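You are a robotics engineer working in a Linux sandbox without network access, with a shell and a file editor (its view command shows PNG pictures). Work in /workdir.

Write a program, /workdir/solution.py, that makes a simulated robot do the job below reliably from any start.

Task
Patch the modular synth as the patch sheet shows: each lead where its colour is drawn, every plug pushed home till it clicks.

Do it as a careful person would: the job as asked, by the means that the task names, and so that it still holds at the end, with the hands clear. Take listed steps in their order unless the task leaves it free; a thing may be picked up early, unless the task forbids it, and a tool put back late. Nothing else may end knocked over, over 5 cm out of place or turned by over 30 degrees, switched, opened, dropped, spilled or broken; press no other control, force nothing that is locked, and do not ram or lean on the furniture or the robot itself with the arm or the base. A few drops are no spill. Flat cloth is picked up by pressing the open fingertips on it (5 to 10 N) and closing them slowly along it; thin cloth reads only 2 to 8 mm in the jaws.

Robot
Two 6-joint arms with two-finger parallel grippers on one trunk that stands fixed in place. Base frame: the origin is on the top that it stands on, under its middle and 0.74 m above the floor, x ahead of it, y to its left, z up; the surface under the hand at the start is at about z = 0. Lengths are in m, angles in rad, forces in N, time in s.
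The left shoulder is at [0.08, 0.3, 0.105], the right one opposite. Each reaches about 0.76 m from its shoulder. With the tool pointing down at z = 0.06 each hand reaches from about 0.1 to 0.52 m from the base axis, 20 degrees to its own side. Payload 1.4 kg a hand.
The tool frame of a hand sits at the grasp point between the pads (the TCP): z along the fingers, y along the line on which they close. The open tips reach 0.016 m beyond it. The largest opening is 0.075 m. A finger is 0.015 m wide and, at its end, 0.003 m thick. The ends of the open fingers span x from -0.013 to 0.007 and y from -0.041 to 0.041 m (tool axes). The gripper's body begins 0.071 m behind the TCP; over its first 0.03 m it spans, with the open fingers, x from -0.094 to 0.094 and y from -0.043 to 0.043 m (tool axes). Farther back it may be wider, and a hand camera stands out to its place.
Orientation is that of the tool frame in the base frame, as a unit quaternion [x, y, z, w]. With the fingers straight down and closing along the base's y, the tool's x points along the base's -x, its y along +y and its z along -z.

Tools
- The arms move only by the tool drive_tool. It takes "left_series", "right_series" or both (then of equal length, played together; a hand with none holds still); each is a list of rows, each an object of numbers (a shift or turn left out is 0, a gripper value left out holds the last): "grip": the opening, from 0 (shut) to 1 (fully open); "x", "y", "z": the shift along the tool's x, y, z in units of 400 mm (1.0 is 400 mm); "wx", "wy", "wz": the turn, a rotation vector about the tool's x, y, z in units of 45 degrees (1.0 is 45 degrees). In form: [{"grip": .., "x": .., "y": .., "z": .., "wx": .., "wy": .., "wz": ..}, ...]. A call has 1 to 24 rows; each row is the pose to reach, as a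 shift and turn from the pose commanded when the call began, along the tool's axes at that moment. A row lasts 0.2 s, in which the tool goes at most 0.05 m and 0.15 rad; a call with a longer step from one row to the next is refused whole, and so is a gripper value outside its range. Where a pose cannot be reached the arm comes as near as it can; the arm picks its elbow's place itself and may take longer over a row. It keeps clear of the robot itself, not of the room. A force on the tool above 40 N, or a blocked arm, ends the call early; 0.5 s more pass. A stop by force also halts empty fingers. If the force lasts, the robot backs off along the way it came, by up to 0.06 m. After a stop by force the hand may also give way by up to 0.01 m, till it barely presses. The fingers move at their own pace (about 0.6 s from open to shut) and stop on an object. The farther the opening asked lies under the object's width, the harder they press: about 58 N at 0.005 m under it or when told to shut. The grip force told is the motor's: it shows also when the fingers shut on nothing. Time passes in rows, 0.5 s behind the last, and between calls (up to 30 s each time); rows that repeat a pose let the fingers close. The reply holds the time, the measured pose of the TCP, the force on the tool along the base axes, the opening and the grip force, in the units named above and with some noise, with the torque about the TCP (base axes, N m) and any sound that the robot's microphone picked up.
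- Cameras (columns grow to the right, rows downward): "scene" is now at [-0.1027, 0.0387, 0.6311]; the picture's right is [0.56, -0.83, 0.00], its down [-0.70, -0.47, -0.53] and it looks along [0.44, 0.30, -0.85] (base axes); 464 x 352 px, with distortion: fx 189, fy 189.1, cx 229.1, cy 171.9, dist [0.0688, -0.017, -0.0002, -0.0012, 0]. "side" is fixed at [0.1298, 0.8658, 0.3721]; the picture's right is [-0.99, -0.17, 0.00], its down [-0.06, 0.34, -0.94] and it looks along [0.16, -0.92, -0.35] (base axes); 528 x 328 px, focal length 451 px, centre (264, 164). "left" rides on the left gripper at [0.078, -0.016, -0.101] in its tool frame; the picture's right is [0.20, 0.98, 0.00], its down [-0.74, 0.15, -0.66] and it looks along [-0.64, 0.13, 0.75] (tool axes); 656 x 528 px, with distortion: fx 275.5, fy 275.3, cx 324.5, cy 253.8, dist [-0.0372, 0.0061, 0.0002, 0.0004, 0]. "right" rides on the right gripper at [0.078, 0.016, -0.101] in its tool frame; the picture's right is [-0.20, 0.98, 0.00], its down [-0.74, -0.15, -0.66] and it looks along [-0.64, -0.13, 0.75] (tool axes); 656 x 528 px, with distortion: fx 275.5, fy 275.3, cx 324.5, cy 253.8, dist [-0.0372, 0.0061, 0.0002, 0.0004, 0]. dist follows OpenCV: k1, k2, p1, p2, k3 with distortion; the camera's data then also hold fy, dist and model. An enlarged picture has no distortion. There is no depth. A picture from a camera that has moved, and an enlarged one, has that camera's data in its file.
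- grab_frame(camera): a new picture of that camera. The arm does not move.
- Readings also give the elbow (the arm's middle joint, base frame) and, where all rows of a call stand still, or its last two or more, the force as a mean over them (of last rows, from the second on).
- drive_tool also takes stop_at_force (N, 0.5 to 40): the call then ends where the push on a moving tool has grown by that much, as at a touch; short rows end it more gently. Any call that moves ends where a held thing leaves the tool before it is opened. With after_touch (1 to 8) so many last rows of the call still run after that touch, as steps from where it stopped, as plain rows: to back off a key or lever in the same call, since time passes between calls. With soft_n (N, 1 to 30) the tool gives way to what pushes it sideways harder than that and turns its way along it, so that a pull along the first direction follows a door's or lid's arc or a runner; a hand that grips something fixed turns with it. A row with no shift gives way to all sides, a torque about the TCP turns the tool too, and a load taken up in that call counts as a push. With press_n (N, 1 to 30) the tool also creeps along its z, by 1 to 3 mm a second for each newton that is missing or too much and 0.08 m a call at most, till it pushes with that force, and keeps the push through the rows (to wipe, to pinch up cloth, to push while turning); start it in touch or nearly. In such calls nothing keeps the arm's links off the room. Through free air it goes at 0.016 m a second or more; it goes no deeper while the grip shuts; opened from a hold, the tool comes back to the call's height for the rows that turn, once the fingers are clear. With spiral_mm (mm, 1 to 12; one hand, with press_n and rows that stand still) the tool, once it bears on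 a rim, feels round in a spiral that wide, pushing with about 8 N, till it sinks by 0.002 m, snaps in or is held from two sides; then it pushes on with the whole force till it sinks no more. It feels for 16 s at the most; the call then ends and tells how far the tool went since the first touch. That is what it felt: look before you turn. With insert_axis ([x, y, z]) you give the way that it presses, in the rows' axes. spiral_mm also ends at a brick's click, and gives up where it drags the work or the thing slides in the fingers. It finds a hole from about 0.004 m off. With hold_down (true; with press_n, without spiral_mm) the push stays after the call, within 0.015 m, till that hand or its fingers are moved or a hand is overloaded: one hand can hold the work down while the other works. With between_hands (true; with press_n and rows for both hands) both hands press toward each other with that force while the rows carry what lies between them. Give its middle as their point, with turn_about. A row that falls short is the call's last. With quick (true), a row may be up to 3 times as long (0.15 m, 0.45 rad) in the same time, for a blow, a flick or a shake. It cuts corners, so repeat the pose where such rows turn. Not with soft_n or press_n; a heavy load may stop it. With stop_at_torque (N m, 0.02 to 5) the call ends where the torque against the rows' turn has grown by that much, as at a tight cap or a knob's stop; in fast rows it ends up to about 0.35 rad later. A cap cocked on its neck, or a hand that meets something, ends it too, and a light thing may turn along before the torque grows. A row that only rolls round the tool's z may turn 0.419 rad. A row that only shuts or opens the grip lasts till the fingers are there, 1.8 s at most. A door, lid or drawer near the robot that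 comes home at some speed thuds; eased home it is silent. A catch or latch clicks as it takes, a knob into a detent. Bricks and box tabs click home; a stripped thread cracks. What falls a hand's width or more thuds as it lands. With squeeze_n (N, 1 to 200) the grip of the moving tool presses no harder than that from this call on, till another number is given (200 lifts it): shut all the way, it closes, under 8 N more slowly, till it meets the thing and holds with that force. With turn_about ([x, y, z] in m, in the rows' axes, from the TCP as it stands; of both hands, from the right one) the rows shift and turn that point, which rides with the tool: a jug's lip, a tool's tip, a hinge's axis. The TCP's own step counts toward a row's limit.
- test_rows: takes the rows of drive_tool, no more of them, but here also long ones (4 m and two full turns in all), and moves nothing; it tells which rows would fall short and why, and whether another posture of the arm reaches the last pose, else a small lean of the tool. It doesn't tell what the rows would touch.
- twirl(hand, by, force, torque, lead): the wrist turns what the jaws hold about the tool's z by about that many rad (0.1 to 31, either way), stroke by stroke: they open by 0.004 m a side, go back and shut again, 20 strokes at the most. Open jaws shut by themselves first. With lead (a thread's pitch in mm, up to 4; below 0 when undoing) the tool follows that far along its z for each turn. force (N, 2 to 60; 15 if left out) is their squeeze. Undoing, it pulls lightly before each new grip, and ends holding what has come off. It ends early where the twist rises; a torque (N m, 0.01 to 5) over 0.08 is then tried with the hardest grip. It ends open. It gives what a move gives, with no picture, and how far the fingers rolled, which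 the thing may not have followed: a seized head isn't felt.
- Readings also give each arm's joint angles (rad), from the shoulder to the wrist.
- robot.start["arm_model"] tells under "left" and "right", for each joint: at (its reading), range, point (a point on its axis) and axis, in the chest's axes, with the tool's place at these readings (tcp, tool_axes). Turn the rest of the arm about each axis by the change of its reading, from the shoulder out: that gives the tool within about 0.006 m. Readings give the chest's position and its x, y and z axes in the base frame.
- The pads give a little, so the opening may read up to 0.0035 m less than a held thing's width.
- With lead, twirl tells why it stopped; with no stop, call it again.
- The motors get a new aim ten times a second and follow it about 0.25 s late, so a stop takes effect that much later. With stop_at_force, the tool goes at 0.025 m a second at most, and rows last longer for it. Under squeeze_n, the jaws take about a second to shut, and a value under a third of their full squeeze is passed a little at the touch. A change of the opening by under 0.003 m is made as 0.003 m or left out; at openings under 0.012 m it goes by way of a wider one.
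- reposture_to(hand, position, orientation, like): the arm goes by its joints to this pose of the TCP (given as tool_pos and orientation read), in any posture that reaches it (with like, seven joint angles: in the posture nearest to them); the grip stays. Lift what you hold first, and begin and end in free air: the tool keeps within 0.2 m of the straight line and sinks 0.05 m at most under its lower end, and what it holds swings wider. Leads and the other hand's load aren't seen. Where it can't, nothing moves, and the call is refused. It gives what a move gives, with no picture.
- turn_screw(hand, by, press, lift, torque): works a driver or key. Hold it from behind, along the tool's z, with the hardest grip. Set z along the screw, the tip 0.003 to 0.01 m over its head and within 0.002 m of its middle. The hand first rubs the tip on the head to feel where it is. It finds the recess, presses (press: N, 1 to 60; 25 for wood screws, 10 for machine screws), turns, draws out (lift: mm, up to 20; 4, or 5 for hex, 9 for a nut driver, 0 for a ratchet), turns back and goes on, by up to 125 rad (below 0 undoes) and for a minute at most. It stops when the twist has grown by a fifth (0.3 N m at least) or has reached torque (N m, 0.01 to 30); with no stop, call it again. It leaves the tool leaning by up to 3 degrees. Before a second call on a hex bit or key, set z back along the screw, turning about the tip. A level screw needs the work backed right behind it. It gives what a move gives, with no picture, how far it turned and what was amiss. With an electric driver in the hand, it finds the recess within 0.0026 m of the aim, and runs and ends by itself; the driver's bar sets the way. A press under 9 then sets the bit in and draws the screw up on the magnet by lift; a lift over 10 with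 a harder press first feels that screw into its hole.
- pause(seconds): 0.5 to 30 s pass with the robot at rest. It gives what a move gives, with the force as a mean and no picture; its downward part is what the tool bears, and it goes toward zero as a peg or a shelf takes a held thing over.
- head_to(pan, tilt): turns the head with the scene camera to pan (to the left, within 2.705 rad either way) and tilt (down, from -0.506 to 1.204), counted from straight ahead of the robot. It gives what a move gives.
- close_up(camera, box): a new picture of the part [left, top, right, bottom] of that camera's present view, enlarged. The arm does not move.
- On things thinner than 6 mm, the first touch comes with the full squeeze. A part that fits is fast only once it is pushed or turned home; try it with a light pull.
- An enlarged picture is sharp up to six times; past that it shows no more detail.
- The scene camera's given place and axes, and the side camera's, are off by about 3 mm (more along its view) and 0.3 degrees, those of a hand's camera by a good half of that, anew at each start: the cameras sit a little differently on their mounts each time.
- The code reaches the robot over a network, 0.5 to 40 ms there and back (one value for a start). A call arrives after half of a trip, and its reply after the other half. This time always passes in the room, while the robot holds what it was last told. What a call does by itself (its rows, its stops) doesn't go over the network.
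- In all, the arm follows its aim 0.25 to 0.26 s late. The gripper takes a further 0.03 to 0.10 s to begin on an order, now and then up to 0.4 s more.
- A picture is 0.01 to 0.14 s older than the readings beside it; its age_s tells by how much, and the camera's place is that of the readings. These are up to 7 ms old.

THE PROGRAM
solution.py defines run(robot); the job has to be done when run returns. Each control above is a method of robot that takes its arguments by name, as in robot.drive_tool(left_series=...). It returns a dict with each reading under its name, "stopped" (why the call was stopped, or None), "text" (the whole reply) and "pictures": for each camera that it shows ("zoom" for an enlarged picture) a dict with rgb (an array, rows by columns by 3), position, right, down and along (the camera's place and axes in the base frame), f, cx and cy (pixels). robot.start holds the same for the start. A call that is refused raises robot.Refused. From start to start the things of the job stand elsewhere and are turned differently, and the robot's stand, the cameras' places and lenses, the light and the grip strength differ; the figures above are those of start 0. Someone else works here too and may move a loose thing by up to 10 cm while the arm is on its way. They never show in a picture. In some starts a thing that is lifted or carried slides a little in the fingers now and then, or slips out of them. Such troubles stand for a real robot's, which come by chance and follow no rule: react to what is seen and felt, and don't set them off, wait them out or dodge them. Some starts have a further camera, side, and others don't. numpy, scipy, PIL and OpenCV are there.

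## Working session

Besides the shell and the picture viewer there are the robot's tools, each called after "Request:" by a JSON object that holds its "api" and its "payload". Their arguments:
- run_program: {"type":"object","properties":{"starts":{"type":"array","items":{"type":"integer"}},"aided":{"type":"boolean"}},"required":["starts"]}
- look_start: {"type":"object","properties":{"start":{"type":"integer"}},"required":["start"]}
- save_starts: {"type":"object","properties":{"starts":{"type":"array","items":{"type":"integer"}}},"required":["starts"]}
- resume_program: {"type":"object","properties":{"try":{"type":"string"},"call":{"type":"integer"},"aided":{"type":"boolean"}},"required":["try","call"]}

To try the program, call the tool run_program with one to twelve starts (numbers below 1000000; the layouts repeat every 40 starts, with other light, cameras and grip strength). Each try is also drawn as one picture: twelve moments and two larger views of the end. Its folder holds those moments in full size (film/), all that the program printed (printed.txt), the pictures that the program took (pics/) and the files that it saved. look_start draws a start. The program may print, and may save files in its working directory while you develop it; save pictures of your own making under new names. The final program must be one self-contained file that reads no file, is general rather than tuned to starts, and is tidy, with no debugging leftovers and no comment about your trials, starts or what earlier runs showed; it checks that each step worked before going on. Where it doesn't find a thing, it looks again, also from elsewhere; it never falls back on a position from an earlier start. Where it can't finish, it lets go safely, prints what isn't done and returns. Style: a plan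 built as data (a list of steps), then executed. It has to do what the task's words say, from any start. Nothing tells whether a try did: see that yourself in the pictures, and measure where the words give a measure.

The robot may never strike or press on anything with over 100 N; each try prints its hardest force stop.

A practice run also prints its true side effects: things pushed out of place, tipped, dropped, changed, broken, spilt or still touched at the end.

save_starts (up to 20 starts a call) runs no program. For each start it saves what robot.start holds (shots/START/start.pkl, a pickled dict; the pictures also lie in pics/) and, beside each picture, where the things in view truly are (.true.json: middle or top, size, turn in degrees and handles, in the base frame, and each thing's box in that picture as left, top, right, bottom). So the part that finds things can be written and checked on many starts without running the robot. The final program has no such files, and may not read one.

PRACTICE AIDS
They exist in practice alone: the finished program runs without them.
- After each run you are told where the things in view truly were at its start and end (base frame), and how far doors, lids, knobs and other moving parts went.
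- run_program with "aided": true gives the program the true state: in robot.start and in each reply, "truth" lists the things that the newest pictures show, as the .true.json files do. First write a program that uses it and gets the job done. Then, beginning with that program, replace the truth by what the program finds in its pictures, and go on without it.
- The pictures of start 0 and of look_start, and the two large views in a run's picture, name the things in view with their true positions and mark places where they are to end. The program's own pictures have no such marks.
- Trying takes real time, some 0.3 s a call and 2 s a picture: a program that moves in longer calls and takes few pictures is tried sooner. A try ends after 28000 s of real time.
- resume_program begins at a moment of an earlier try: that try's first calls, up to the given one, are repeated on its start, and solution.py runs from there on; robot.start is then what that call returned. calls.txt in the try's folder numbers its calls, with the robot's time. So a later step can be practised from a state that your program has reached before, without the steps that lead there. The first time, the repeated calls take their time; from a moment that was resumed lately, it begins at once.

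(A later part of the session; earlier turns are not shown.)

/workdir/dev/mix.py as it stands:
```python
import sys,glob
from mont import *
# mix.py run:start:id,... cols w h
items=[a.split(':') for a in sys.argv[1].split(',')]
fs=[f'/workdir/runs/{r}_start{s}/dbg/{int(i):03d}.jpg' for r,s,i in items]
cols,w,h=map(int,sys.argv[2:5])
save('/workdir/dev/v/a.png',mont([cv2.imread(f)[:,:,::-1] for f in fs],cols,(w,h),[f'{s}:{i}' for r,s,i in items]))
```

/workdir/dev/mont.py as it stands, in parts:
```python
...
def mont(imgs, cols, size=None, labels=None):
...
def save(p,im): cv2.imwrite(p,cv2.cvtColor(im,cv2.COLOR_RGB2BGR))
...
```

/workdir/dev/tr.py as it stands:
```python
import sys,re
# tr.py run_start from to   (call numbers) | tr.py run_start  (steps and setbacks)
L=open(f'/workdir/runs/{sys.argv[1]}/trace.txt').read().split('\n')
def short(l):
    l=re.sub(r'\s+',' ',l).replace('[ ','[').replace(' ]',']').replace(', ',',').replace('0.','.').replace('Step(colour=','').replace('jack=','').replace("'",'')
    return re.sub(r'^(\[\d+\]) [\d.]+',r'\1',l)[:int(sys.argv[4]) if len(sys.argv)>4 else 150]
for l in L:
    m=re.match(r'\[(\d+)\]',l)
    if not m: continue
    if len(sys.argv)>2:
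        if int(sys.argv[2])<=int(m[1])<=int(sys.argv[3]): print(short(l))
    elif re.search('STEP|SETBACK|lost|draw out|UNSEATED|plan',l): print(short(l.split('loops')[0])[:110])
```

```bash
cd /workdir/dev; for a in "37 300 314" "42 1014 1046" "48 795 822" "49 887 915" "65 539 552"; do set -- $a; echo "== $1"; python3 tr.py 030_start$1 | awk -v n=$2 -F'[][]' '$2<n && /STEP/{s=$0} END{print s}'; python3 tr.py 030_start$1 $2 $3 130 | grep -v "panel " | sed 's/stops so far.*//'; done
```

```text
== 37
[230] STEP blue,wobbler sine,
[300] <059> in hand .74 [1.5 -1. 29.2] [-.023 . 1.] tip [. -.8 5.8]
[301] left [.411 .052 .109] err [-5.5,-.3,.9] F [-7.0,3.6,3.4] w .0105
[302] <060> in hand .85 [1.5 -.9 29.2] [-.023 . 1.] tip [2.6 -1.4 -.2]
[303] left [.404 .052 .117] err [2.0,.6,-.7] F [2.1,.4,-1.4] w .0105
[304] left [.407 .055 .117] err [1.6,2.4,.2] F [1.0,-1.6,.5] w .0105
[305] <061> in hand .87 [1.5 -.4 29.] [-.023 . 1.] tip [-1.2 1. 8.1]
[306] left [.415 .055 .108] err [-3.6,-.1,.2] F [-4.1,2.3,.9] w .0105
[307] <062> in hand .79 [1.4 -.6 28.9] [-.023 -. 1.] tip [-.3 .5 -3.4]
[308] left [.416 .055 .106] err [-5.2,.4,5.0] F [-6.0,3.2,3.5] w .0105
[309] <063> in hand .77 [1.4 -.8 29.4] [-.023 -. 1.] tip [-.3 .8 -5.5]
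[310] push 22 stopped in row 7 [1.5,-2.1,-2.7] 
[311] <064> in hand .64 [1.4 -.8 29.4] [-.023 -. 1.] tip [.2 .6 -12.3]
[312] push 34 stopped in row 10 [.4,.1,-1.8] heard: snap
[313] <065> in hand .72 [.8 -.5 29.] [-.023 -. 1.] tip [.7 -.7 -14.2]
[314] grip left .017 .0174
== 42
[916] STEP green,filter out,
[1014] left [.376 .187 .073] err [.0,-.5,2.6] F [-1.5,-.8,.3] w .0101
[1015] <218> in hand .61 [.1 -.1 27.4] [.008 . 1.] tip [1.5 1.2 1.3]
[1016] left [.385 .19 .063] err [-1.2,.3,4.1] F [-3.9,.3,5.7] w .0101
[1017] <219> in hand .48 [.1 -.1 27.4] [.008 . 1.] tip [-.5 .6 -3.1]
[1018] left [.388 .19 .06] err [-3.0,-.1,3.7] F [-7.2,1.6,7.9] w .0101
[1019] <220> in hand .57 [.1 -.1 27.4] [.008 . 1.] tip [-.6 .7 -7.5]
[1020] push 22 stopped in row 5 [.4,-.8,-1.7] 
[1021] <221> in hand .65 [.1 -.1 27.4] [.008 . 1.] tip [-.6 .6 -11.]
[1022] push 34 stopped in row 6 [.0,.9,-1.4] 
[1023] <222> in hand .54 [.1 -.1 27.4] [.008 . 1.] tip [-.3 .6 -1.9]
[1024] push 40 stopped in row 7 [-1.7,.1,.6] 
[1025] <223> in hand .54 [.1 -.1 27.4] [.008 . 1.] tip [.3 .3 -11.4]
[1026] left [.359 .189 .091] err [-1.2,2.6,-.1] F [.6,-.2,-2.0] w .0101 
[1027] left [.378 .187 .075] err [1.3,.0,3.6] F [-.3,.9,2.0] w .0101 
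[1028] <224> in hand .65 [.1 -.1 27.4] [.008 . 1.] tip [1.3 3.2 9.7]
[1029] left [.376 .188 .069] err [.3,.1,-1.4] F [1.7,-.5,.3] w .0101 
[1030] <225> in hand .59 [.1 -.1 27.4] [.008 . 1.] tip [-.2 -1. 6.8]
[1031] left [.381 .191 .063] err [-4.5,2.3,4.2] F [-1.4,.8,13.2] w .0101 
[1032] <226> in hand .63 [.1 -.1 27.4] [.008 . 1.] tip [-2. -2.4 -.3]
[1033] left [.371 .192 .072] err [-.6,1.8,-.3] F [.8,.4,-1.2] w .0101 
[1034] left [.377 .189 .07] err [.9,.8,-1.0] F [-1.4,1.5,-1.3] w .0101 
[1035] <227> in hand .5 [.2 -.1 27.2] [.008 . 1.] tip [-1.6 -.6 6.5]
[1036] left [.384 .19 .062] err [-2.1,2.3,2.5] F [-3.3,.2,3.6] w .0101 
[1037] <228> in hand .61 [.2 -.1 27.2] [.008 . 1.] tip [. -.2 -3.4]
[1038] left [.388 .19 .059] err [-2.8,-.2,3.6] F [-6.6,.8,7.5] w .0101 
[1039] <229> in hand .47 [.2 -.1 27.2] [.008 . 1.] tip [.2 -.2 -7.4]
[1040] push 22 stopped in row 5 [.6,-1.5,-1.6] 
[1041] <230> in hand .48 [.2 -.1 27.2] [.008 . 1.] tip [.1 . -1.9]
[1042] push 34 stopped in row 6 [1.4,-.3,-1.1] heard: snap
[1043] <231> in hand .33 [.2 -.1 27.2] [.008 . 1.] tip [.6 -.3 -14.]
[1044] grip left .017 .0166
[1046] left [.358 .189 .103] err [.3,.4,1.5] F [.4,.3,-1.6] w .0171 
== 48
[722] STEP red,filter in,
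[795] left [.389 .182 .075] err [.4,-.1,-.2] F [-2.7,.4,-1.3] w .0105
[796] <179> in hand .02 [-1. . 28.7] [-.016 . 1.] tip [.5 -.8 7.7]
[797] left [.398 .182 .068] err [-1.3,.2,3.0] F [-7.0,1.2,2.5] w .0105
[798] <180> in hand .07 [-1. . 28.7] [-.016 . 1.] tip [-.1 .5 -4.2]
[799] left [.401 .183 .066] err [-3.8,.4,4.3] F [-9.2,2.2,4.7] w .0105
[800] <181> in hand .0 [-1. . 28.7] [-.016 . 1.] tip [-.4 .3 -7.4]
[801] push 22 stopped in row 6 [-.1,-1.1,-1.2] 
[802] <182> in hand .02 [-1. . 28.7] [-.016 . 1.] tip [.1 -.5 -1.2]
[803] push 34 stopped in row 7 [-.2,-.8,-1.1] 
[804] <183> in hand .04 [-1. . 28.7] [-.016 . 1.] tip [-.1 -.5 -1.3]
[805] push 40 stopped in row 8 [.4,-1.8,-1.6] 
[806] <184> in hand .09 [-1. . 28.7] [-.016 . 1.] tip [.4 -1. -1.3]
[807] left [.377 .184 .072] err [3.7,.6,-23.9] F [8.9,-2.6,-17.0] w .0105 
[808] left [.375 .183 .065] err [-14.4,.9,-12.1] F [-.3,.4,2.2] w .0105 
[809] <185> in hand .13 [-1. . 28.7] [-.016 . 1.] tip [.5 -2.8 -6.4]
[810] left [.372 .184 .063] err [8.1,-1.9,-11.7] F [14.4,-2.9,-1.8] w .0105 
[811] <186> snap
[812] SETBACK red filter in something holds the left hand back
[813] <187> snap
[814] left [.369 .184 .105] err [12.9,-.8,16.8] F [.2,.6,-2.3] w .0105 
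[814] lay down [.21 .165 .006] [-.287 -.497 -.819] [-.293 -.508 -.81]
[814] route left 1 .001
[821] left [.217 .172 .1] err [2.0,-1.9,-1.9] F [.3,.6,-.9] w .0105 
[822] left [.223 .17 .042] err [7.9,-3.7,-.7] F [-.2,.2,.9] w .0105 
== 49
[808] STEP red,filter in,
[887] left [.363 .221 .096] err [-.3,-.5,.3] F [-1.6,-1.5,1.5] w .0099
[888] <180> in hand .59 [-1.5 -.1 29.] [.006 . 1.] tip [-.2 1.1 8.5]
[889] left [.372 .222 .085] err [-2.2,1.1,.3] F [-6.3,.4,7.2] w .0099
[890] <181> in hand .63 [-1.5 -.1 29.] [.006 . 1.] tip [-1.4 .3 -5.1]
[891] left [.374 .223 .083] err [-4.0,.5,3.3] F [-9.2,.5,9.9] w .0099
[892] <182> in hand .65 [-1.5 -.1 29.] [.006 . 1.] tip [-1.2 .3 -8.3]
[893] push 22 stopped in row 5 [-5.8,.1,6.6] 
[894] <183> in hand .74 [-1.4 -.1 29.2] [.006 . 1.] tip [-.4 .5 -11.6]
[895] push 34 stopped in row 6 [-3.8,-.2,5.7] 
[896] <184> in hand .65 [-1.4 -.1 29.2] [.006 . 1.] tip [-.6 .4 -11.8]
[897] push 40 stopped in row 6 [-2.4,-2.1,4.3] 
[898] <185> in hand .67 [-1.4 -.1 29.2] [.006 . 1.] tip [-.5 .1 -11.8]
[899] left [.342 .226 .108] err [-2.0,4.2,-2.5] F [1.9,.2,-1.3] w .0099 
[900] left [.362 .224 .09] err [-.2,3.3,-2.4] F [-.1,1.1,1.2] w .0099 
[901] <186> in hand .67 [-1.4 -.1 29.2] [.006 . 1.] tip [-6.2 -3.3 4.5]
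[902] left [.358 .221 .089] err [-4.1,1.7,-6.1] F [.6,.7,-2.1] w .01 
[903] <187> in hand .5 [-1.4 -.1 29.2] [.006 . 1.] tip [-3.3 -8.5 6.9]
[904] left [.365 .22 .098] err [2.7,1.1,2.4] F [.0,.6,-1.9] w .0099 
[905] <188> in hand .46 [-1.4 -.1 29.2] [.006 . 1.] tip [.3 2.3 7.9]
[906] left [.37 .22 .091] err [-4.2,.1,3.7] F [-1.1,.4,11.8] w .01 
[907] <189> in hand .17 [-1.4 -.1 29.2] [.006 . 1.] tip [1.3 3.3 -.5]
[908] left [.36 .22 .101] err [-.6,.4,1.4] F [1.1,-.7,-2.2] w .01 
[909] left [.363 .22 .095] err [-.5,.6,-1.7] F [-.7,-.4,1.3] w .01 
[910] <190> in hand .59 [-1.2 -.1 28.8] [.006 . 1.] tip [-.1 .1 7.8]
[911] left [.371 .222 .086] err [-2.6,.5,1.9] F [-3.6,.6,4.9] w .01 
[912] <191> in hand .17 [-1.2 -.1 28.8] [.006 . 1.] tip [-.5 -.2 -3.7]
[913] left [.374 .222 .082] err [-3.4,-.0,2.3] F [-7.6,-.2,8.3] w .0099 
[914] <192> in hand .22 [-1.2 -.1 28.8] [.006 . 1.] tip [-.3 -.4 -8.4]
[915] push 22 stopped in row 4 [.8,-.3,.8] heard: snap
== 65
[476] STEP blue,wobbler sine,
[539] left [.41 .135 .108] err [.4,.0,.6] F [.3,-.5,.9] w .0104
[540] <100> in hand .7 [.4 -.7 28.] [-.015 . 1.] tip [.2 .9 8.1]
[541] left [.418 .135 .1] err [-2.1,-.1,2.4] F [-4.5,.5,3.9] w .0104
[542] <101> in hand .81 [.1 -.2 27.7] [-.015 -. 1.] tip [-.2 .6 -3.5]
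[543] left [.421 .135 .098] err [-3.7,.2,4.2] F [-6.2,1.8,4.4] w .0104
[544] <102> in hand .7 [.1 -.2 27.7] [-.015 -. 1.] tip [.1 .5 -6.6]
[545] push 22 stopped in row 6 [.8,-2.5,.0] 
[546] <103> in hand .74 [.3 -.9 27.9] [-.015 -. 1.] tip [.6 .5 -1.6]
[547] push 34 stopped in row 8 [1.1,-.9,.1] 
[548] <104> in hand .74 [.2 -.8 27.9] [-.015 -. 1.] tip [.7 .2 -1.9]
[549] push 40 stopped in row 9 [-.6,-.2,.2] heard: snap
[550] <105> in hand .77 [-.2 -.5 27.5] [-.015 -. 1.] tip [1.4 -.4 -13.2]
[551] grip left .017 .0168
```

```bash
cd /workdir; cp -r src dev/src_030; cat > solution.py <<'EOF'
import numpy as np
def show(tag, r):
    print(tag, r["time_s"], r["left_tool_pos"], "F", r["left_ft_force"], "T", r["left_ft_torque"], "w", r["left_gripper_width"], (r["stopped"] or "")[:30], [l for l in r["text"].splitlines() if l.startswith("heard")])
    return "snap" in r["text"]
def push(robot, f):
    return show(f"push{f}", robot.drive_tool(left_series=[{"z": 0.015 * (i + 1)} for i in range(24)], stop_at_force=f))
def run(robot):
    show("start", robot.start)
    show("open", robot.drive_tool(left_series=[{"grip": 0.016 / 0.075}] * 2))
    robot.grab_frame(camera="left")
    show("shut", robot.drive_tool(left_series=[{"grip": 0}] * 2))
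    robot.grab_frame(camera="left")
    for f in (22, 34):
        if push(robot, f):
            break
    robot.grab_frame(camera="left")
    show("open", robot.drive_tool(left_series=[{"grip": 0.016 / 0.075}] * 2))
    robot.grab_frame(camera="left")
EOF
```

```text
(no output)
```

Request:
{"api": "resume_program", "payload": {"try": "030_start81", "call": 765}}

```text
start 81: the program ran to its end; ended at 771 s after 8 calls; force stops 0; side effects: modular yellow lead is still touched; picture: runs/031_start81/film.png
truly, at the start (base frame, m): yellow synth lead middle [0.227, 0.384, 0.003]; yellow patch plug middle [0.218, 0.278, 0.006], turned 167.0 degrees; yellow patch plug middle [0.256, 0.282, 0.006], turned 47.0 degrees; red synth lead middle [0.25, -0.011, 0.025]; red patch plug middle [0.205, 0.061, 0.006], turned 13.0 degrees; red patch plug middle [0.243, 0.065, 0.006], turned 10.0 degrees; blue synth lead middle [0.29, 0.039, 0.003]; blue patch plug middle [0.295, 0.144, 0.006], turned 166.0 degrees; blue patch plug middle [0.332, 0.136, 0.006], turned 166.0 degrees; green synth lead middle [0.311, 0.364, 0.003]; green patch plug middle [0.292, 0.261, 0.006], turned 84.0 degrees; green patch plug middle [0.33, 0.261, 0.006], turned 167.0 degrees; sequencer knob middle [0.454, 0.274, 0.103], turned to 135.0 degrees (shut 0.0, open 270.0); oscillator knob middle [0.45, 0.218, 0.103], turned to 0.0 degrees (shut 0.0, open 270.0); black piano key middle [0.448, -0.27, 0.014], turned -89.0 degrees; black piano key middle [0.443, -0.229, 0.014], turned -90.0 degrees
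truly, at the end (base frame, m): yellow synth lead middle [0.336, 0.268, 0.126]; yellow patch plug middle [0.422, 0.231, 0.079], turned -100.0 degrees; yellow patch plug middle [0.424, 0.286, 0.079], turned -62.0 degrees; red synth lead middle [0.336, 0.183, 0.066]; red patch plug middle [0.392, 0.179, 0.053], turned 152.0 degrees; red patch plug middle [0.394, 0.208, 0.053], turned 140.0 degrees; blue synth lead middle [0.357, 0.16, 0.084]; blue patch plug middle [0.416, 0.153, 0.079], turned -7.0 degrees; blue patch plug middle [0.413, 0.097, 0.079], turned -19.0 degrees; green synth lead middle [0.302, 0.121, 0.081]; green patch plug middle [0.385, 0.054, 0.053], turned -103.0 degrees; green patch plug middle [0.391, 0.152, 0.053], turned -74.0 degrees; oscillator knob middle [0.45, 0.218, 0.103], turned to 0.0 degrees (shut 0.0, open 270.0); sequencer knob middle [0.454, 0.274, 0.103], turned to 135.0 degrees (shut 0.0, open 270.0); filter knob middle [0.447, 0.162, 0.103], turned to 270.0 degrees (shut 0.0, open 270.0); modular synth middle [0.443, 0.162, 0.063], turned -94.0 degrees
truly, parts that move: sequencer knob turns from 0 (shut) to 270 (open) degrees: 135 at the start, 135 to 135 on the way, 135 at the end; oscillator knob turns from 0 (shut) to 270 (open) degrees: 0 at the start, 0 to 0 on the way, 0 at the end; filter knob turns from 0 (shut) to 270 (open) degrees: 270 at the start, 270 to 270 on the way, 270 at the end; output knob turns from 0 (shut) to 270 (open) degrees: 0 at the start, 0 to 0 on the way, 0 at the end; wobbler knob turns from 0 (shut) to 270 (open) degrees: 135 at the start, 135 to 135 on the way, 135 at the end
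start 765.8 [0.4101, 0.231, 0.0996] F [0.0, -1.7, 0.3] T [0.02, 0.0, 0.03] w 0.0106  []
open 766.9 [0.4102, 0.2315, 0.0996] F [0.6, 0.3, 1.3] T [-0.03, 0.03, 0.01] w 0.0155  []
shut 768.1 [0.4102, 0.2314, 0.0995] F [-3.5, 0.5, 2.7] T [0.01, -0.02, 0.05] w 0.0106  []
push22 769.9 [0.4116, 0.2314, 0.0983] F [1.1, -1.2, -0.4] T [-0.01, 0.02, 0.01] w 0.0106 stopped in row 6 (left hand):  ['heard: snap']
open 770.9 [0.4121, 0.2313, 0.0981] F [-0.1, 0.3, 1.9] T [0.0, 0.04, -0.02] w 0.0155  []
```

Request:
{"api": "resume_program", "payload": {"try": "030_start48", "call": 802}}

```text
start 48: the program ran to its end; ended at 817 s after 8 calls; force stops 0; side effects: modular blue lead is still touched; picture: runs/032_start48/film.png
truly, at the start (base frame, m): yellow synth lead middle [0.168, 0.333, 0.003]; yellow patch plug middle [0.201, 0.233, 0.006], turned -171.0 degrees; yellow patch plug middle [0.235, 0.251, 0.006], turned 69.0 degrees; red synth lead middle [0.192, 0.008, 0.003]; red patch plug middle [0.181, 0.113, 0.006], turned 164.0 degrees; red patch plug middle [0.219, 0.11, 0.006], turned 18.0 degrees; blue synth lead middle [0.292, 0.047, 0.003]; blue patch plug middle [0.278, 0.151, 0.006], turned 11.0 degrees; blue patch plug middle [0.316, 0.149, 0.006], turned 57.0 degrees; green synth lead middle [0.307, 0.374, 0.003]; green patch plug middle [0.302, 0.269, 0.006], turned 91.0 degrees; green patch plug middle [0.34, 0.274, 0.006], turned 174.0 degrees; sequencer knob middle [0.469, 0.276, 0.103], turned to 135.0 degrees (shut 0.0, open 270.0); oscillator knob middle [0.468, 0.22, 0.103], turned to 0.0 degrees (shut 0.0, open 270.0); black piano key middle [0.448, -0.27, 0.014], turned -89.0 degrees; black piano key middle [0.443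, -0.229, 0.014], turned -90.0 degrees
truly, at the end (base frame, m): yellow synth lead middle [0.378, 0.261, 0.056]; yellow patch plug middle [0.438, 0.231, 0.079], turned -93.0 degrees; yellow patch plug middle [0.44, 0.287, 0.079], turned -60.0 degrees; red synth lead middle [0.324, 0.212, 0.082]; red patch plug middle [0.412, 0.179, 0.053], turned 135.0 degrees; red patch plug middle [0.412, 0.208, 0.053], turned 109.0 degrees; blue synth lead middle [0.38, 0.136, 0.062]; blue patch plug middle [0.436, 0.153, 0.079], turned 130.0 degrees; blue patch plug middle [0.435, 0.098, 0.079], turned -26.0 degrees; green synth lead middle [0.345, 0.118, 0.053]; green patch plug middle [0.408, 0.054, 0.053], turned 99.0 degrees; green patch plug middle [0.411, 0.152, 0.053], turned -58.0 degrees; modular synth middle [0.463, 0.164, 0.063], turned -91.0 degrees; filter knob middle [0.466, 0.164, 0.103], turned to 270.0 degrees (shut 0.0, open 270.0); oscillator knob middle [0.468, 0.22, 0.103], turned to 0.0 degrees (shut 0.0, open 270.0); wobbler knob middle [0.465, 0.108, 0.103], turned to 135.0 degrees (shut 0.0, open 270.0)
truly, parts that move: sequencer knob turns from 0 (shut) to 270 (open) degrees: 135 at the start, 135 to 135 on the way, 135 at the end; oscillator knob turns from 0 (shut) to 270 (open) degrees: 0 at the start, 0 to 0 on the way, 0 at the end; filter knob turns from 0 (shut) to 270 (open) degrees: 270 at the start, 270 to 270 on the way, 270 at the end; wobbler knob turns from 0 (shut) to 270 (open) degrees: 135 at the start, 135 to 135 on the way, 135 at the end; output knob turns from 0 (shut) to 270 (open) degrees: 0 at the start, 0 to 0 on the way, 0 at the end
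start 811.9 [0.4025, 0.1828, 0.0644] F [-0.5, -0.6, -1.2] T [0.04, -0.1, 0.0] w 0.0105  []
open 812.8 [0.4025, 0.1833, 0.0643] F [-1.1, 0.6, -0.4] T [0.01, -0.01, -0.04] w 0.0164  []
shut 814.0 [0.4025, 0.183, 0.0643] F [-2.8, 0.9, 1.9] T [0.01, -0.01, 0.01] w 0.0105  []
push22 815.9 [0.4049, 0.1822, 0.0617] F [1.1, -0.1, 0.5] T [0.04, 0.01, 0.01] w 0.0105 stopped in row 6 (left hand):  ['heard: snap']
open 817.1 [0.4049, 0.1823, 0.0618] F [-1.0, -1.1, 0.0] T [0.01, 0.02, -0.01] w 0.0164  []
```

Request:
{"api": "resume_program", "payload": {"try": "030_start49", "call": 894}}

```text
start 49: the program ran to its end; ended at 925 s after 9 calls; force stops 1, the hardest at 44 N; side effects: modular red lead is still touched; modular blue lead is still touched; picture: runs/033_start49/film.png
truly, at the start (base frame, m): yellow synth lead middle [0.164, 0.366, 0.003]; yellow patch plug middle [0.194, 0.265, 0.006], turned -173.0 degrees; yellow patch plug middle [0.228, 0.282, 0.006], turned 67.0 degrees; red synth lead middle [0.285, 0.001, 0.003]; red patch plug middle [0.228, 0.09, 0.006], turned -169.0 degrees; red patch plug middle [0.263, 0.104, 0.006], turned 45.0 degrees; blue synth lead middle [0.389, -0.077, 0.014]; blue patch plug middle [0.381, 0.015, 0.006], turned 5.0 degrees; blue patch plug middle [0.421, 0.018, 0.006], turned -177.0 degrees; green synth lead middle [0.26, 0.336, 0.003]; green patch plug middle [0.296, 0.237, 0.006], turned 114.0 degrees; green patch plug middle [0.329, 0.256, 0.006], turned -163.0 degrees; oscillator knob middle [0.443, 0.27, 0.103], turned to 0.0 degrees (shut 0.0, open 270.0); sequencer knob middle [0.44, 0.326, 0.103], turned to 135.6 degrees (shut 0.0, open 270.0); filter knob middle [0.445, 0.214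, 0.103], turned to 270.0 degrees (shut 0.0, open 270.0); modular synth middle [0.442, 0.214, 0.063], turned -87.0 degrees
truly, at the end (base frame, m): yellow synth lead middle [0.345, 0.322, 0.066]; yellow patch plug middle [0.413, 0.279, 0.079], turned -98.0 degrees; yellow patch plug middle [0.41, 0.335, 0.079], turned -58.0 degrees; red synth lead middle [0.328, 0.219, 0.052]; red patch plug middle [0.388, 0.224, 0.055], turned -118.0 degrees; red patch plug middle [0.388, 0.254, 0.053], turned -85.0 degrees; blue synth lead middle [0.378, 0.202, 0.06]; blue patch plug middle [0.416, 0.202, 0.078], turned 130.0 degrees; blue patch plug middle [0.419, 0.146, 0.079], turned 134.0 degrees; green synth lead middle [0.334, 0.177, 0.043]; green patch plug middle [0.396, 0.1, 0.053], turned -105.0 degrees; green patch plug middle [0.391, 0.198, 0.053], turned -58.0 degrees; modular synth middle [0.442, 0.214, 0.063], turned -87.0 degrees; filter knob middle [0.445, 0.214, 0.103], turned to 270.0 degrees (shut 0.0, open 270.0); oscillator knob middle [0.443, 0.27, 0.103], turned to 0.0 degrees (shut 0.0, open 270.0); wobbler knob middle [0.448, 0.158, 0.103], turned to 135.0 degrees (shut 0.0, open 270.0)
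truly, parts that move: oscillator knob turns from 0 (shut) to 270 (open) degrees: 0 at the start, 0 to 0 on the way, 0 at the end; sequencer knob turns from 0 (shut) to 270 (open) degrees: 135.6 at the start, 135.6 to 135.6 on the way, 135.6 at the end; filter knob turns from 0 (shut) to 270 (open) degrees: 270 at the start, 270 to 270 on the way, 270 at the end; wobbler knob turns from 0 (shut) to 270 (open) degrees: 135 at the start, 135 to 135 on the way, 135 at the end; output knob turns from 0 (shut) to 270 (open) degrees: 0 at the start, 0 to 0 on the way, 0 at the end
start 918.6 [0.3769, 0.2231, 0.0811] F [-5.9, -0.2, 8.0] T [0.12, 0.03, 0.13] w 0.01  []
open 919.8 [0.3767, 0.223, 0.0806] F [-0.4, 0.0, 1.0] T [0.06, 0.06, -0.01] w 0.016  []
shut 920.9 [0.3767, 0.223, 0.0804] F [-5.5, -0.5, 5.2] T [0.06, 0.04, 0.08] w 0.01  []
push22 922.6 [0.3769, 0.2227, 0.0804] F [-1.8, -0.6, 2.8] T [0.14, 0.07, 0.09] w 0.01 stopped in row 5 (left hand):  []
push34 924.5 [0.3772, 0.2232, 0.0803] F [-4.5, -0.7, 6.0] T [0.12, 0.04, 0.08] w 0.01 stopped in row 6 (left hand):  []
open 925.4 [0.377, 0.2231, 0.0798] F [-0.2, -0.9, 1.4] T [0.02, 0.02, 0.03] w 0.016  []
```

```bash
cd /workdir/dev; for s in 51 48 65 49 42 47 31; do echo "== $s"; python3 tr.py 030_start$s; done
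```

```text
== 51
[11] plan [oscillator pulse,filter in,filter out,filter cutoff,wobbler sine,output in,sequencer pitch,oscillat
[11] STEP red,oscillator pulse,
[86] STEP red,filter in,
[172] STEP green,filter out,
[263] STEP blue,filter cutoff,
[359] STEP blue,wobbler sine,
[389] SETBACK blue wobbler sine the left arm was stopped: stopped in row 3 (left hand): the held thing left th
[407] STEP blue,wobbler sine,
[480] STEP green,output in,
[497] UNSEATED filter out
[513] draw out [.21 -.015 .006]
[527] SETBACK green output in something holds the left hand back
[562] STEP green,output in,
[578] draw out [.21 -.015 .006]
[592] SETBACK green output in something holds the left hand back
[625] STEP green,output in,
[642] draw out [.21 -.015 .006]
[656] SETBACK green output in something holds the left hand back
[688] STEP green,output in,
[705] draw out [.21 -.015 .006]
[784] STEP yellow,sequencer pitch,
[879] STEP yellow,oscillator pitch,
[976] STEP green,filter out,
[998] SETBACK green filter out no loose green plug is in sight
[1015] STEP green,filter out,
[1038] SETBACK green filter out no loose green plug is in sight
[1055] STEP green,filter out,
[1077] SETBACK green filter out no loose green plug is in sight
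[1098] STEP green,filter out,
[1120] SETBACK green filter out no loose green plug is in sight
[1137] STEP green,filter out,
[1160] SETBACK green filter out no loose green plug is in sight
== 48
[11] plan [filter out,filter cutoff,wobbler sine,output in,sequencer pitch,oscillator pitch,oscillator pulse,f
[11] STEP green,filter out,
[97] STEP blue,filter cutoff,
[193] STEP blue,wobbler sine,
[279] STEP green,output in,
[401] STEP yellow,sequencer pitch,
[521] STEP yellow,oscillator pitch,
[619] STEP red,oscillator pulse,
[722] STEP red,filter in,
[812] SETBACK red filter in something holds the left hand back
[833] STEP red,filter in,
== 65
[11] plan [filter out,output in,filter cutoff,wobbler sine,sequencer pitch,oscillator pitch,oscillator pulse,f
[11] STEP green,filter out,
[86] STEP green,output in,
[113] SETBACK green output in the left hands opening reads 5.2 mm: it has no proper hold
[128] STEP green,output in,
[199] STEP blue,filter cutoff,
[230] SETBACK blue filter cutoff something holds the left hand back
[263] STEP blue,filter cutoff,
[284] SETBACK blue filter cutoff the left hands opening reads .0 mm: it has no proper hold
[305] STEP blue,filter cutoff,
[390] STEP blue,wobbler sine,
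[443] SETBACK blue wobbler sine the right hands camera doesnt show the blue plug where it should be
[476] STEP blue,wobbler sine,
[554] STEP yellow,sequencer pitch,
[657] STEP yellow,oscillator pitch,
[736] STEP red,oscillator pulse,
[865] STEP red,filter in,
== 49
[11] plan [filter out,output in,filter cutoff,wobbler sine,sequencer pitch,oscillator pitch,oscillator pulse,f
[11] STEP green,filter out,
[87] STEP green,output in,
[109] SETBACK green output in the left hands camera doesnt show the green plug where it should be
[122] STEP green,output in,
[213] STEP blue,filter cutoff,
[246] draw out [.21 .165 .006]
[327] STEP blue,wobbler sine,
[354] SETBACK blue wobbler sine the left hands opening reads 3.9 mm: it has no proper hold
[367] STEP blue,wobbler sine,
[442] STEP yellow,sequencer pitch,
[545] STEP yellow,oscillator pitch,
[592] SETBACK yellow oscillator pitch the right hands camera doesnt show the yellow plug where it should be
[624] STEP yellow,oscillator pitch,
[701] STEP red,oscillator pulse,
[726] draw out [.21 .165 .006]
[808] STEP red,filter in,
== 42
[11] plan [oscillator pulse,filter in,filter out,output in,filter cutoff,wobbler sine,sequencer pitch,oscillat
[11] STEP red,oscillator pulse,
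[104] STEP red,filter in,
[188] STEP green,filter out,
[215] draw out [.215 .17 .006]
[224] SETBACK green filter out something holds the left hand back
[244] STEP green,filter out,
[266] draw out [.215 .17 .006]
[271] SETBACK green filter out something holds the left hand back
[289] STEP green,filter out,
[308] draw out [.21 .165 .006]
[312] SETBACK green filter out something holds the left hand back
[331] STEP green,filter out,
[347] draw out [.21 .165 .006]
[351] SETBACK green filter out something holds the left hand back
[370] STEP green,output in,
[386] draw out [.21 .085 .006]
[486] STEP blue,filter cutoff,
[522] draw out [.21 .165 .006]
[601] STEP blue,wobbler sine,
[695] STEP yellow,sequencer pitch,
[810] STEP yellow,oscillator pitch,
[916] STEP green,filter out,
== 47
[11] plan [oscillator pulse,filter in,filter out,filter cutoff,wobbler sine,output in,sequencer pitch,oscillat
[11] STEP red,oscillator pulse,
[93] STEP red,filter in,
[178] STEP green,filter out,
[268] STEP blue,filter cutoff,
[362] STEP blue,wobbler sine,
[467] STEP green,output in,
[639] SETBACK green output in the plug didnt click
[670] STEP green,output in,
[817] STEP yellow,sequencer pitch,
[926] STEP yellow,oscillator pitch,
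== 31
[11] plan [oscillator pulse,filter in,filter out,filter cutoff,wobbler sine,output in,sequencer pitch,oscillat
[11] STEP red,oscillator pulse,
[86] STEP red,filter in,
[171] STEP green,filter out,
[200] draw out [.21 .125 .006]
[207] SETBACK green filter out something holds the left hand back
[226] STEP green,filter out,
[245] draw out [.21 .125 .006]
[330] STEP blue,filter cutoff,
[362] draw out [.25 .085 .006]
[363] SETBACK blue filter cutoff the left arm was stopped: stopped in row 3 (left hand): the held thing left t
[379] STEP blue,filter cutoff,
[400] SETBACK blue filter cutoff the left hands opening reads .0 mm: it has no proper hold
[427] STEP blue,filter cutoff,
[444] draw out [.22 .06 .006]
[521] STEP blue,wobbler sine,
[611] STEP green,output in,
[702] STEP yellow,sequencer pitch,
[801] STEP yellow,oscillator pitch,
```

```bash
cd /workdir/runs/033_start49; ls pics film | head -40; cd /workdir/dev; cat mont.py | head -30; python3 - <<'EOF'
import glob,cv2
from mont import *
fs=sorted(glob.glob('/workdir/runs/033_start49/pics/*left*.png'))[-4:]
ims=[cv2.imread(f)[:,:,::-1][80:400,170:520] for f in fs]
ims+= [cv2.imread(f'/workdir/runs/030_start49/dbg/{i:03d}.jpg')[:,:,::-1][80:400,170:520] for i in (180,183,190,193)]
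save('v/a.png',mont(ims,4,(437,400),[str(i) for i in range(8)]))
EOF
```

```text
film:
00_0s.png
01_37s.png
02_71s.png
03_105s.png
04_152s.png
05_216s.png
06_334s.png
07_463s.png
08_603s.png
09_707s.png
10_827s.png
11_925s.png

pics:
952_left.json
952_left.png
954_left.json
954_left.png
956_left.json
956_left.png
959_left.json
959_left.png
961_left.json
961_left.png
import pickle, numpy as np, cv2, sys
def load(s): return pickle.load(open(f'/workdir/shots/{s}/start.pkl','rb'))
def mont(imgs, cols, size=None, labels=None):
    out=[]
    for i,im in enumerate(imgs):
        if size: 
            s=min(size[0]/im.shape[1], size[1]/im.shape[0])
            im=cv2.resize(im,None,fx=s,fy=s,interpolation=cv2.INTER_CUBIC if s>1 else cv2.INTER_AREA)
            c=np.zeros((size[1],size[0],3),np.uint8); c[:im.shape[0],:im.shape[1]]=im[:size[1],:size[0]]; im=c
        else: im=im.copy()
        if labels: cv2.putText(im,str(labels[i]),(5,20),cv2.FONT_HERSHEY_SIMPLEX,0.6,(255,0,255),2)
        out.append(im)
    while len(out)%cols: out.append(np.zeros_like(out[0]))
    return np.vstack([np.hstack(out[i:i+cols]) for i in range(0,len(out),cols)])
def save(p,im): cv2.imwrite(p,cv2.cvtColor(im,cv2.COLOR_RGB2BGR))
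if __name__=='__main__':
    for k in range(0,40,12):
        ss=list(range(k,min(40,k+12)))
        save(f'/workdir/dev/v/scene_{k}.png',mont([load(s)['pictures']['scene']['rgb'] for s in ss],4,(464,352),ss))
    for s in range(40):
        d=load(s); print(s,{c:(p['rgb'].shape[:2],p['f']) for c,p in d['pictures'].items()}, d['head pan, tilt'], d['left_tool_pos'], d['right_tool_pos'], d['chest position'])
```

View /workdir/dev/v/a.png

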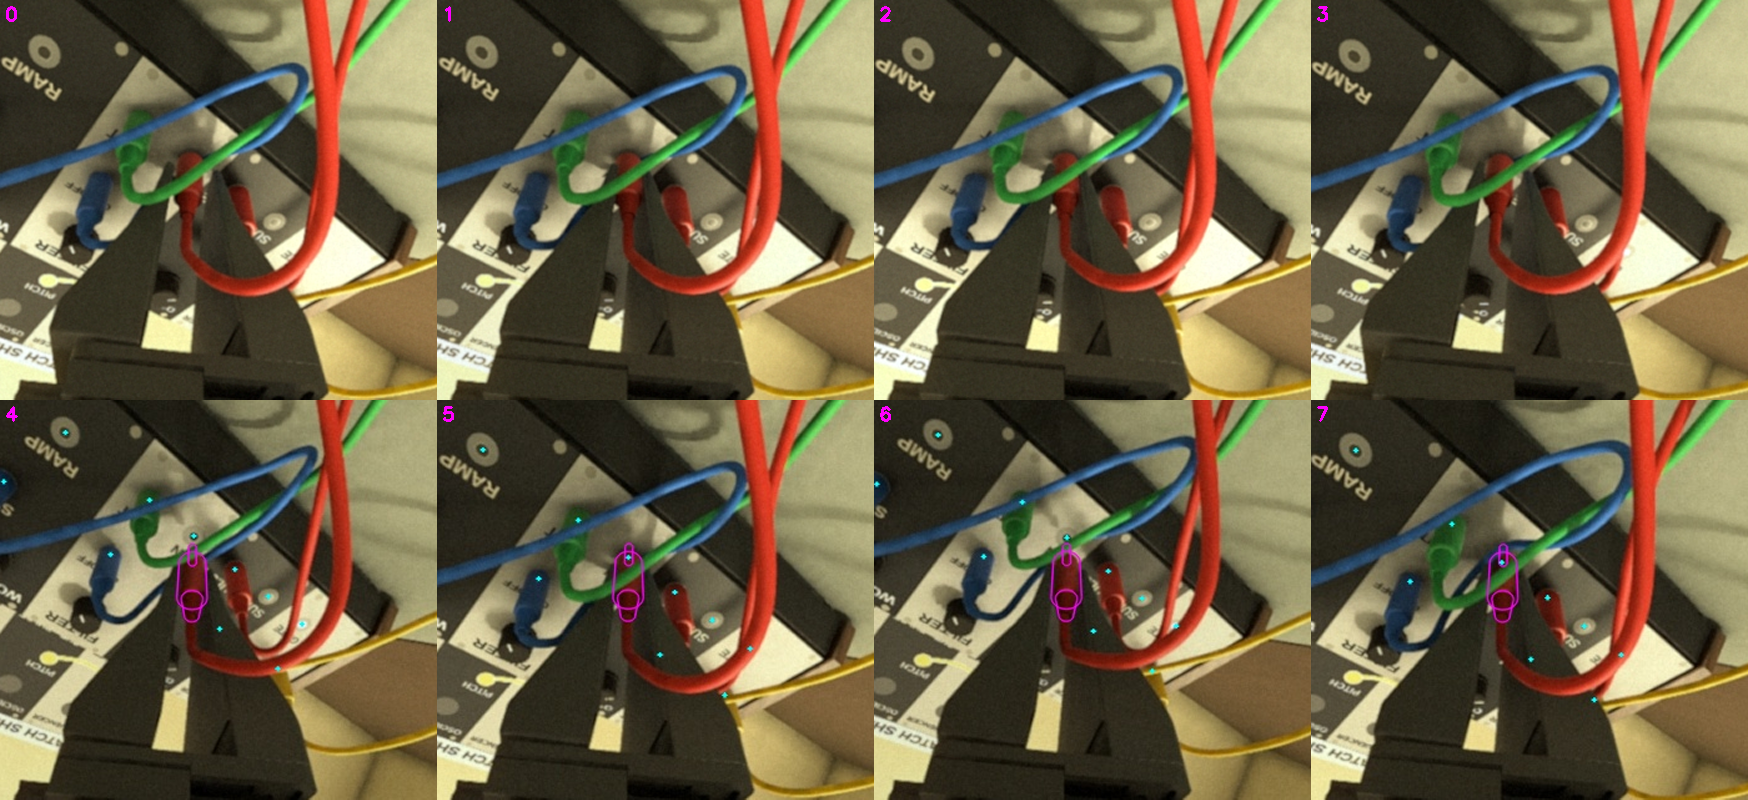

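```bash
cd /workdir/dev; python3 tr.py 030_start51 480 530 150 | grep -v route | head -50; python3 tr.py 030_start65 199 305 150 | grep -E "snap|plugs|SETB|STEP|watch left|grip left|draw"
```

```text
[480] left [.358 .025 .179] err [.3,.5,-.4] F [-.3,.4,-1.6] w .0171
[480] STEP green,output in,loops=(red,blue)) 0
[496] left [.296 .451 .204] err [-3.5,1.4,4.5] F [1.4,.7,1.8] w .0171
[497] synth .55 [.425 .089 .074]
[497] <096> panel at [.426 .089 .075] -5.2
[497] UNSEATED filter out
[503] <097> plugs green [.84,.57] [(([.243,.108]),(162.0),([[.3,10. ,. ,.]]))]
[504] grip left .022 .0221
[505] left [.255 .103 .078] err [-.9,-.5,.2] F [-1.3,1.8,-1.5] w .0221
[506] <098> watch left .8 .92 [-1.9 -8.8 4.] [-3. -9. -7.] in tool [23.9 -9. 65.1]
[508] left [.252 .094 .036] err [1.0,.1,-6.3] F [1.5,-1.5,.2] w .0221
[509] <099> watch left .87 .95 [-1.6 -.2 .3] [-3. -7. -1.] in tool [21.5 -1.4 19.8]
[510] left [.243 .1 .024] err [-4.9,4.9,.6] F [-.4,-.7,5.0] w .0221
[511] grip left 0 .0103
[513] left [.25 .095 .088] err [-.1,.6,1.3] F [.5,1.1,-2.0] w .0103
[513] draw out [.21 -.015 .006]
[525] left [.152 .003 .349] err [7.6,8.7,-19.6] F [2.8,1.0,-5.7] w .0103
[526] <100> snap
[527] SETBACK green output in something holds the left hand back
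[528] <101> snap
[529] left [.158 .016 .334] err [-3.6,3.3,-2.2] F [-1.2,-.7,-1.5] w .0103
[529] lay down [.21 -.01 .006] [. . -1.] [-.748 -.636 .19]
[199] STEP blue,filter cutoff,loops=(green,)) 0
[219] <042> plugs blue [.9,.9] [(([.464,.019]),(102.0),([],dtype=float64)),(([.427,.011]),(102.0),([[1.113,9. ,-24. ,.]]))]
[220] grip left .022 .0224
[222] <043> watch left .78 .96 [-7. -1.1 -.9] [-. -. 6.] in tool [56. -17.8 64.9]
[225] <044> watch left .85 .95 [2.3 .1 2.] [-1. -. .] in tool [17.1 -3.3 21.9]
[227] grip left 0 .0104
[229] <045> snap
[230] SETBACK blue filter cutoff something holds the left hand back
[231] <046> snap
[242] grip left .026 .0264
[263] STEP blue,filter cutoff,loops=(green,)) 1
[273] <048> plugs blue [.87,.86] [(([.4 ,-.001]),(84.0),([[.57,9. ,-24. ,.]])),(([.228,.003]),(156.0),([[.405,9. ,. ,.]]))]
[274] grip left .022 .0224
[277] <049> watch left .84 .96 [-7.2 .3 -.1] [-1. . 2.] in tool [59.2 -18.6 64.5]
[280] <050> watch left .79 .95 [.5 1.7 .1] [-2. . 3.] in tool [9.9 3.1 15.5]
[282] <051> watch left .82 .82 [-1.161 .033 1.262] [1. -. 1.] in tool [17.4 -6.7 26.4]
[284] grip left 0 .0
[284] SETBACK blue filter cutoff the left hands opening reads .0 mm: it has no proper hold
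[285] <052> snap
[286] grip left .026 .026
[305] STEP blue,filter cutoff,loops=(green,)) 2
```

```bash
cd /workdir/dev; python3 mix.py 030:51:96,030:65:45,030:65:46,030:65:47,030:65:50,030:65:51 3 600 470; python3 tr.py 030_start65 219 290 150 | grep -E "left \[|grip|SETB|lay"
```

```text
[220] grip left .022 .0224
[221] left [.422 -.048 .071] err [-4.2,-1.7,-5.7] F [-2.3,3.3,-1.1] w .0224
[224] left [.423 -.009 .028] err [2.1,-1.6,-5.9] F [3.1,-4.9,.7] w .0224
[226] left [.422 -.004 .021] err [-.9,2.7,5.2] F [-.1,-4.5,3.7] w .0224
[227] grip left 0 .0104
[228] left [.431 -.026 .069] err [2.6,2.1,11.8] F [-2.6,5.3,-2.1] w .0104
[230] SETBACK blue filter cutoff something holds the left hand back
[232] left [.425 -.002 .056] err [5.1,-.2,7.0] F [.4,.4,-2.1] w .0104
[232] lay down [.23 . .006] [. -. -1.] [-.486 .874 .006]
[240] left [.228 . .086] err [-2.5,1.8,-.9] F [1.8,-2.2,.2] w .0104
[241] left [.234 -.006 .026] err [2.7,-4.6,-.8] F [-.1,.0,.2] w .0104
[242] grip left .026 .0264
[244] left [.236 -.006 .091] err [1.4,-.1,1.2] F [.0,.0,-1.2] w .0264
[263] left [.295 .448 .206] err [-4.7,-1.6,5.7] F [.7,-.4,1.5] w .0264
[274] grip left .022 .0224
[276] left [.392 -.061 .072] err [-1.3,-4.7,-5.9] F [-2.7,4.5,-1.5] w .0224
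[279] left [.387 -.009 .02] err [-2.3,7.6,-15.3] F [2.9,-3.2,.5] w .0224
[281] left [.393 -.015 .035] err [2.3,-.4,-1.0] F [1.6,-2.6,-.1] w .0224
[283] left [.39 -.014 .026] err [.7,1.3,9.2] F [1.0,.7,1.2] w .0224
[284] grip left 0 .0
[284] SETBACK blue filter cutoff the left hands opening reads .0 mm: it has no proper hold
[286] grip left .026 .026
[288] left [.38 -.009 .084] err [.3,3.6,-7.1] F [.1,.5,-1.7] w .026
```

View /workdir/dev/v/a.png

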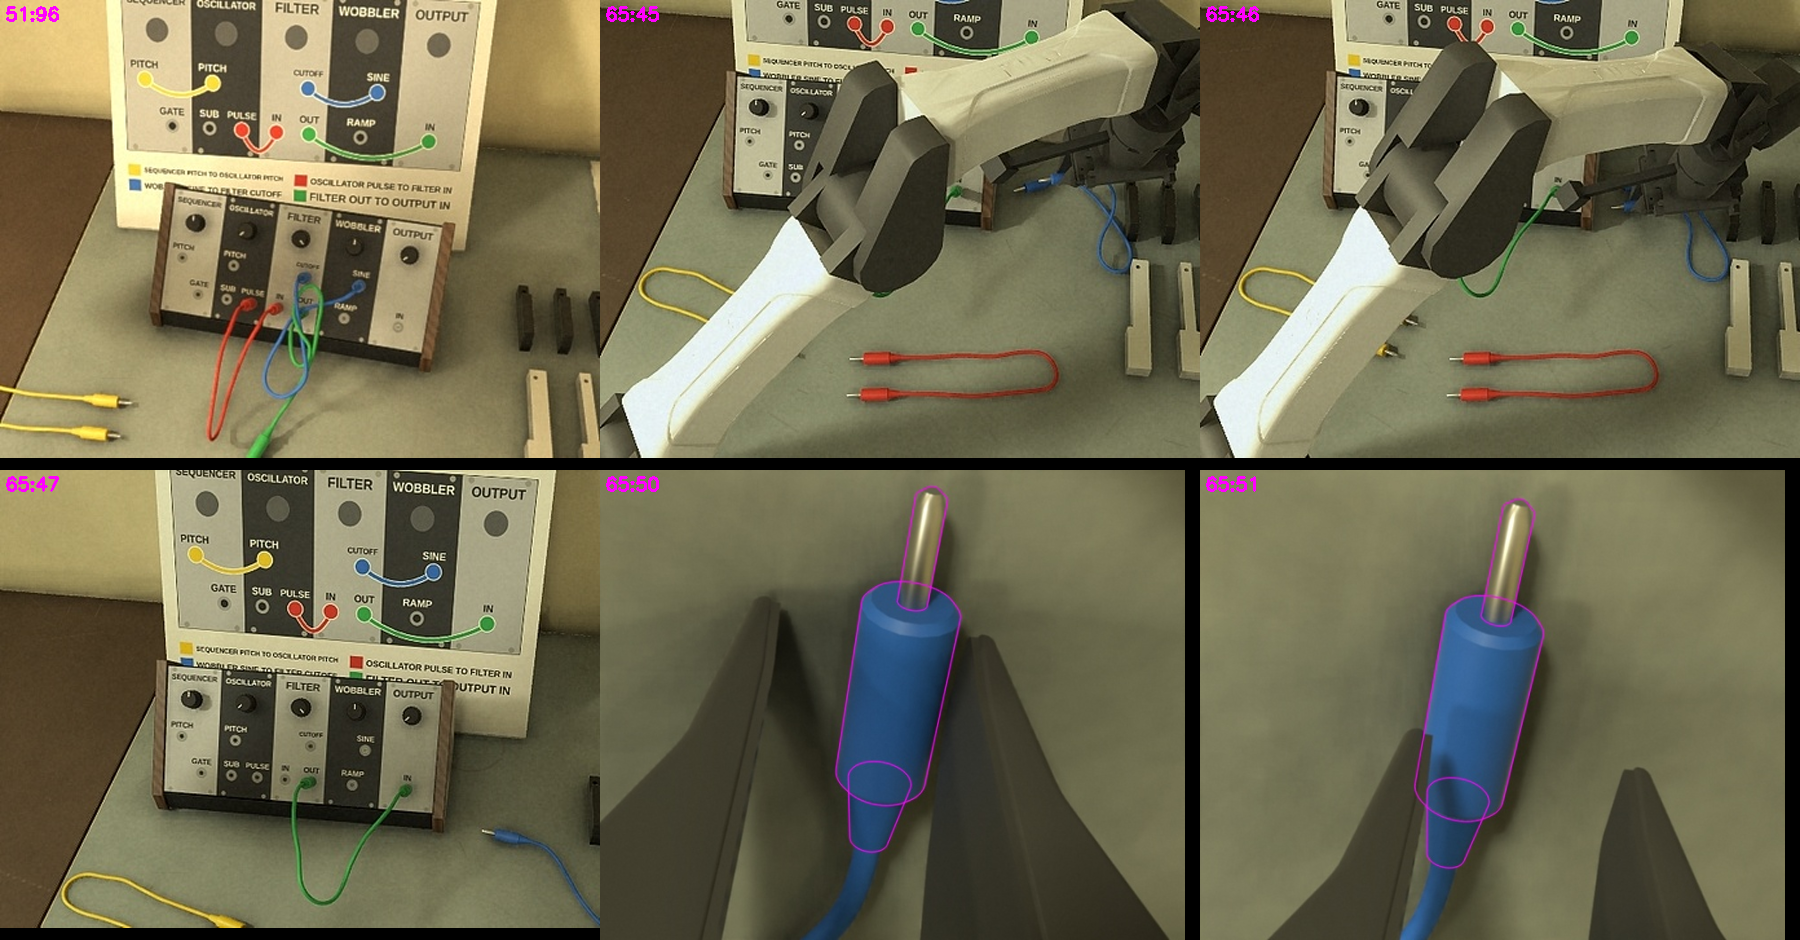

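```bash
cd /workdir/dev; python3 tr.py 030_start65 263 480 110 | grep -E "snap|panel at|plugs|SETB|STEP|draw"; ls ../runs/030_start65/pics | grep -v json | sed -n 1,400p | grep -c zoom
```

```text
[263] STEP blue,filter cutoff,loops=(green,)) 1
[264] <047> panel at [.446 .205 .075] .9
[273] <048> plugs blue [.87,.86] [(([.4 ,-.001]),(84.0),([[.57,9. ,-24. ,.]])),(([.228,.003]),(156.0),([[.405,
[284] SETBACK blue filter cutoff the left hands opening reads .0 mm: it has no proper hold
[285] <052> snap
[305] STEP blue,filter cutoff,loops=(green,)) 2
[306] <053> panel at [.446 .205 .075] .9
[315] <054> plugs blue [.89,.86] [(([.4,-.]),(84.0),([[.57,9. ,-24. ,.]])),(([.228,.003]),(156.0),([[.407,9. ,
[358] <064> snap
[385] push 22 stopped in row 6 [.3,-1.1,.2] heard: snap
[390] STEP blue,wobbler sine,loops=(green,)) 0
[403] <073> panel at [.446 .205 .075] 1.0
[409] <074> plugs blue [.89] [(([.24 ,.006]),(-126.0),([[.253,-55. ,. ,.003]]))]
[443] SETBACK blue wobbler sine the right hands camera doesnt show the blue plug where it should be
[444] <085> snap
[476] STEP blue,wobbler sine,loops=(green,)) 1
[477] <086> panel at [.446 .205 .075] .9
164
```

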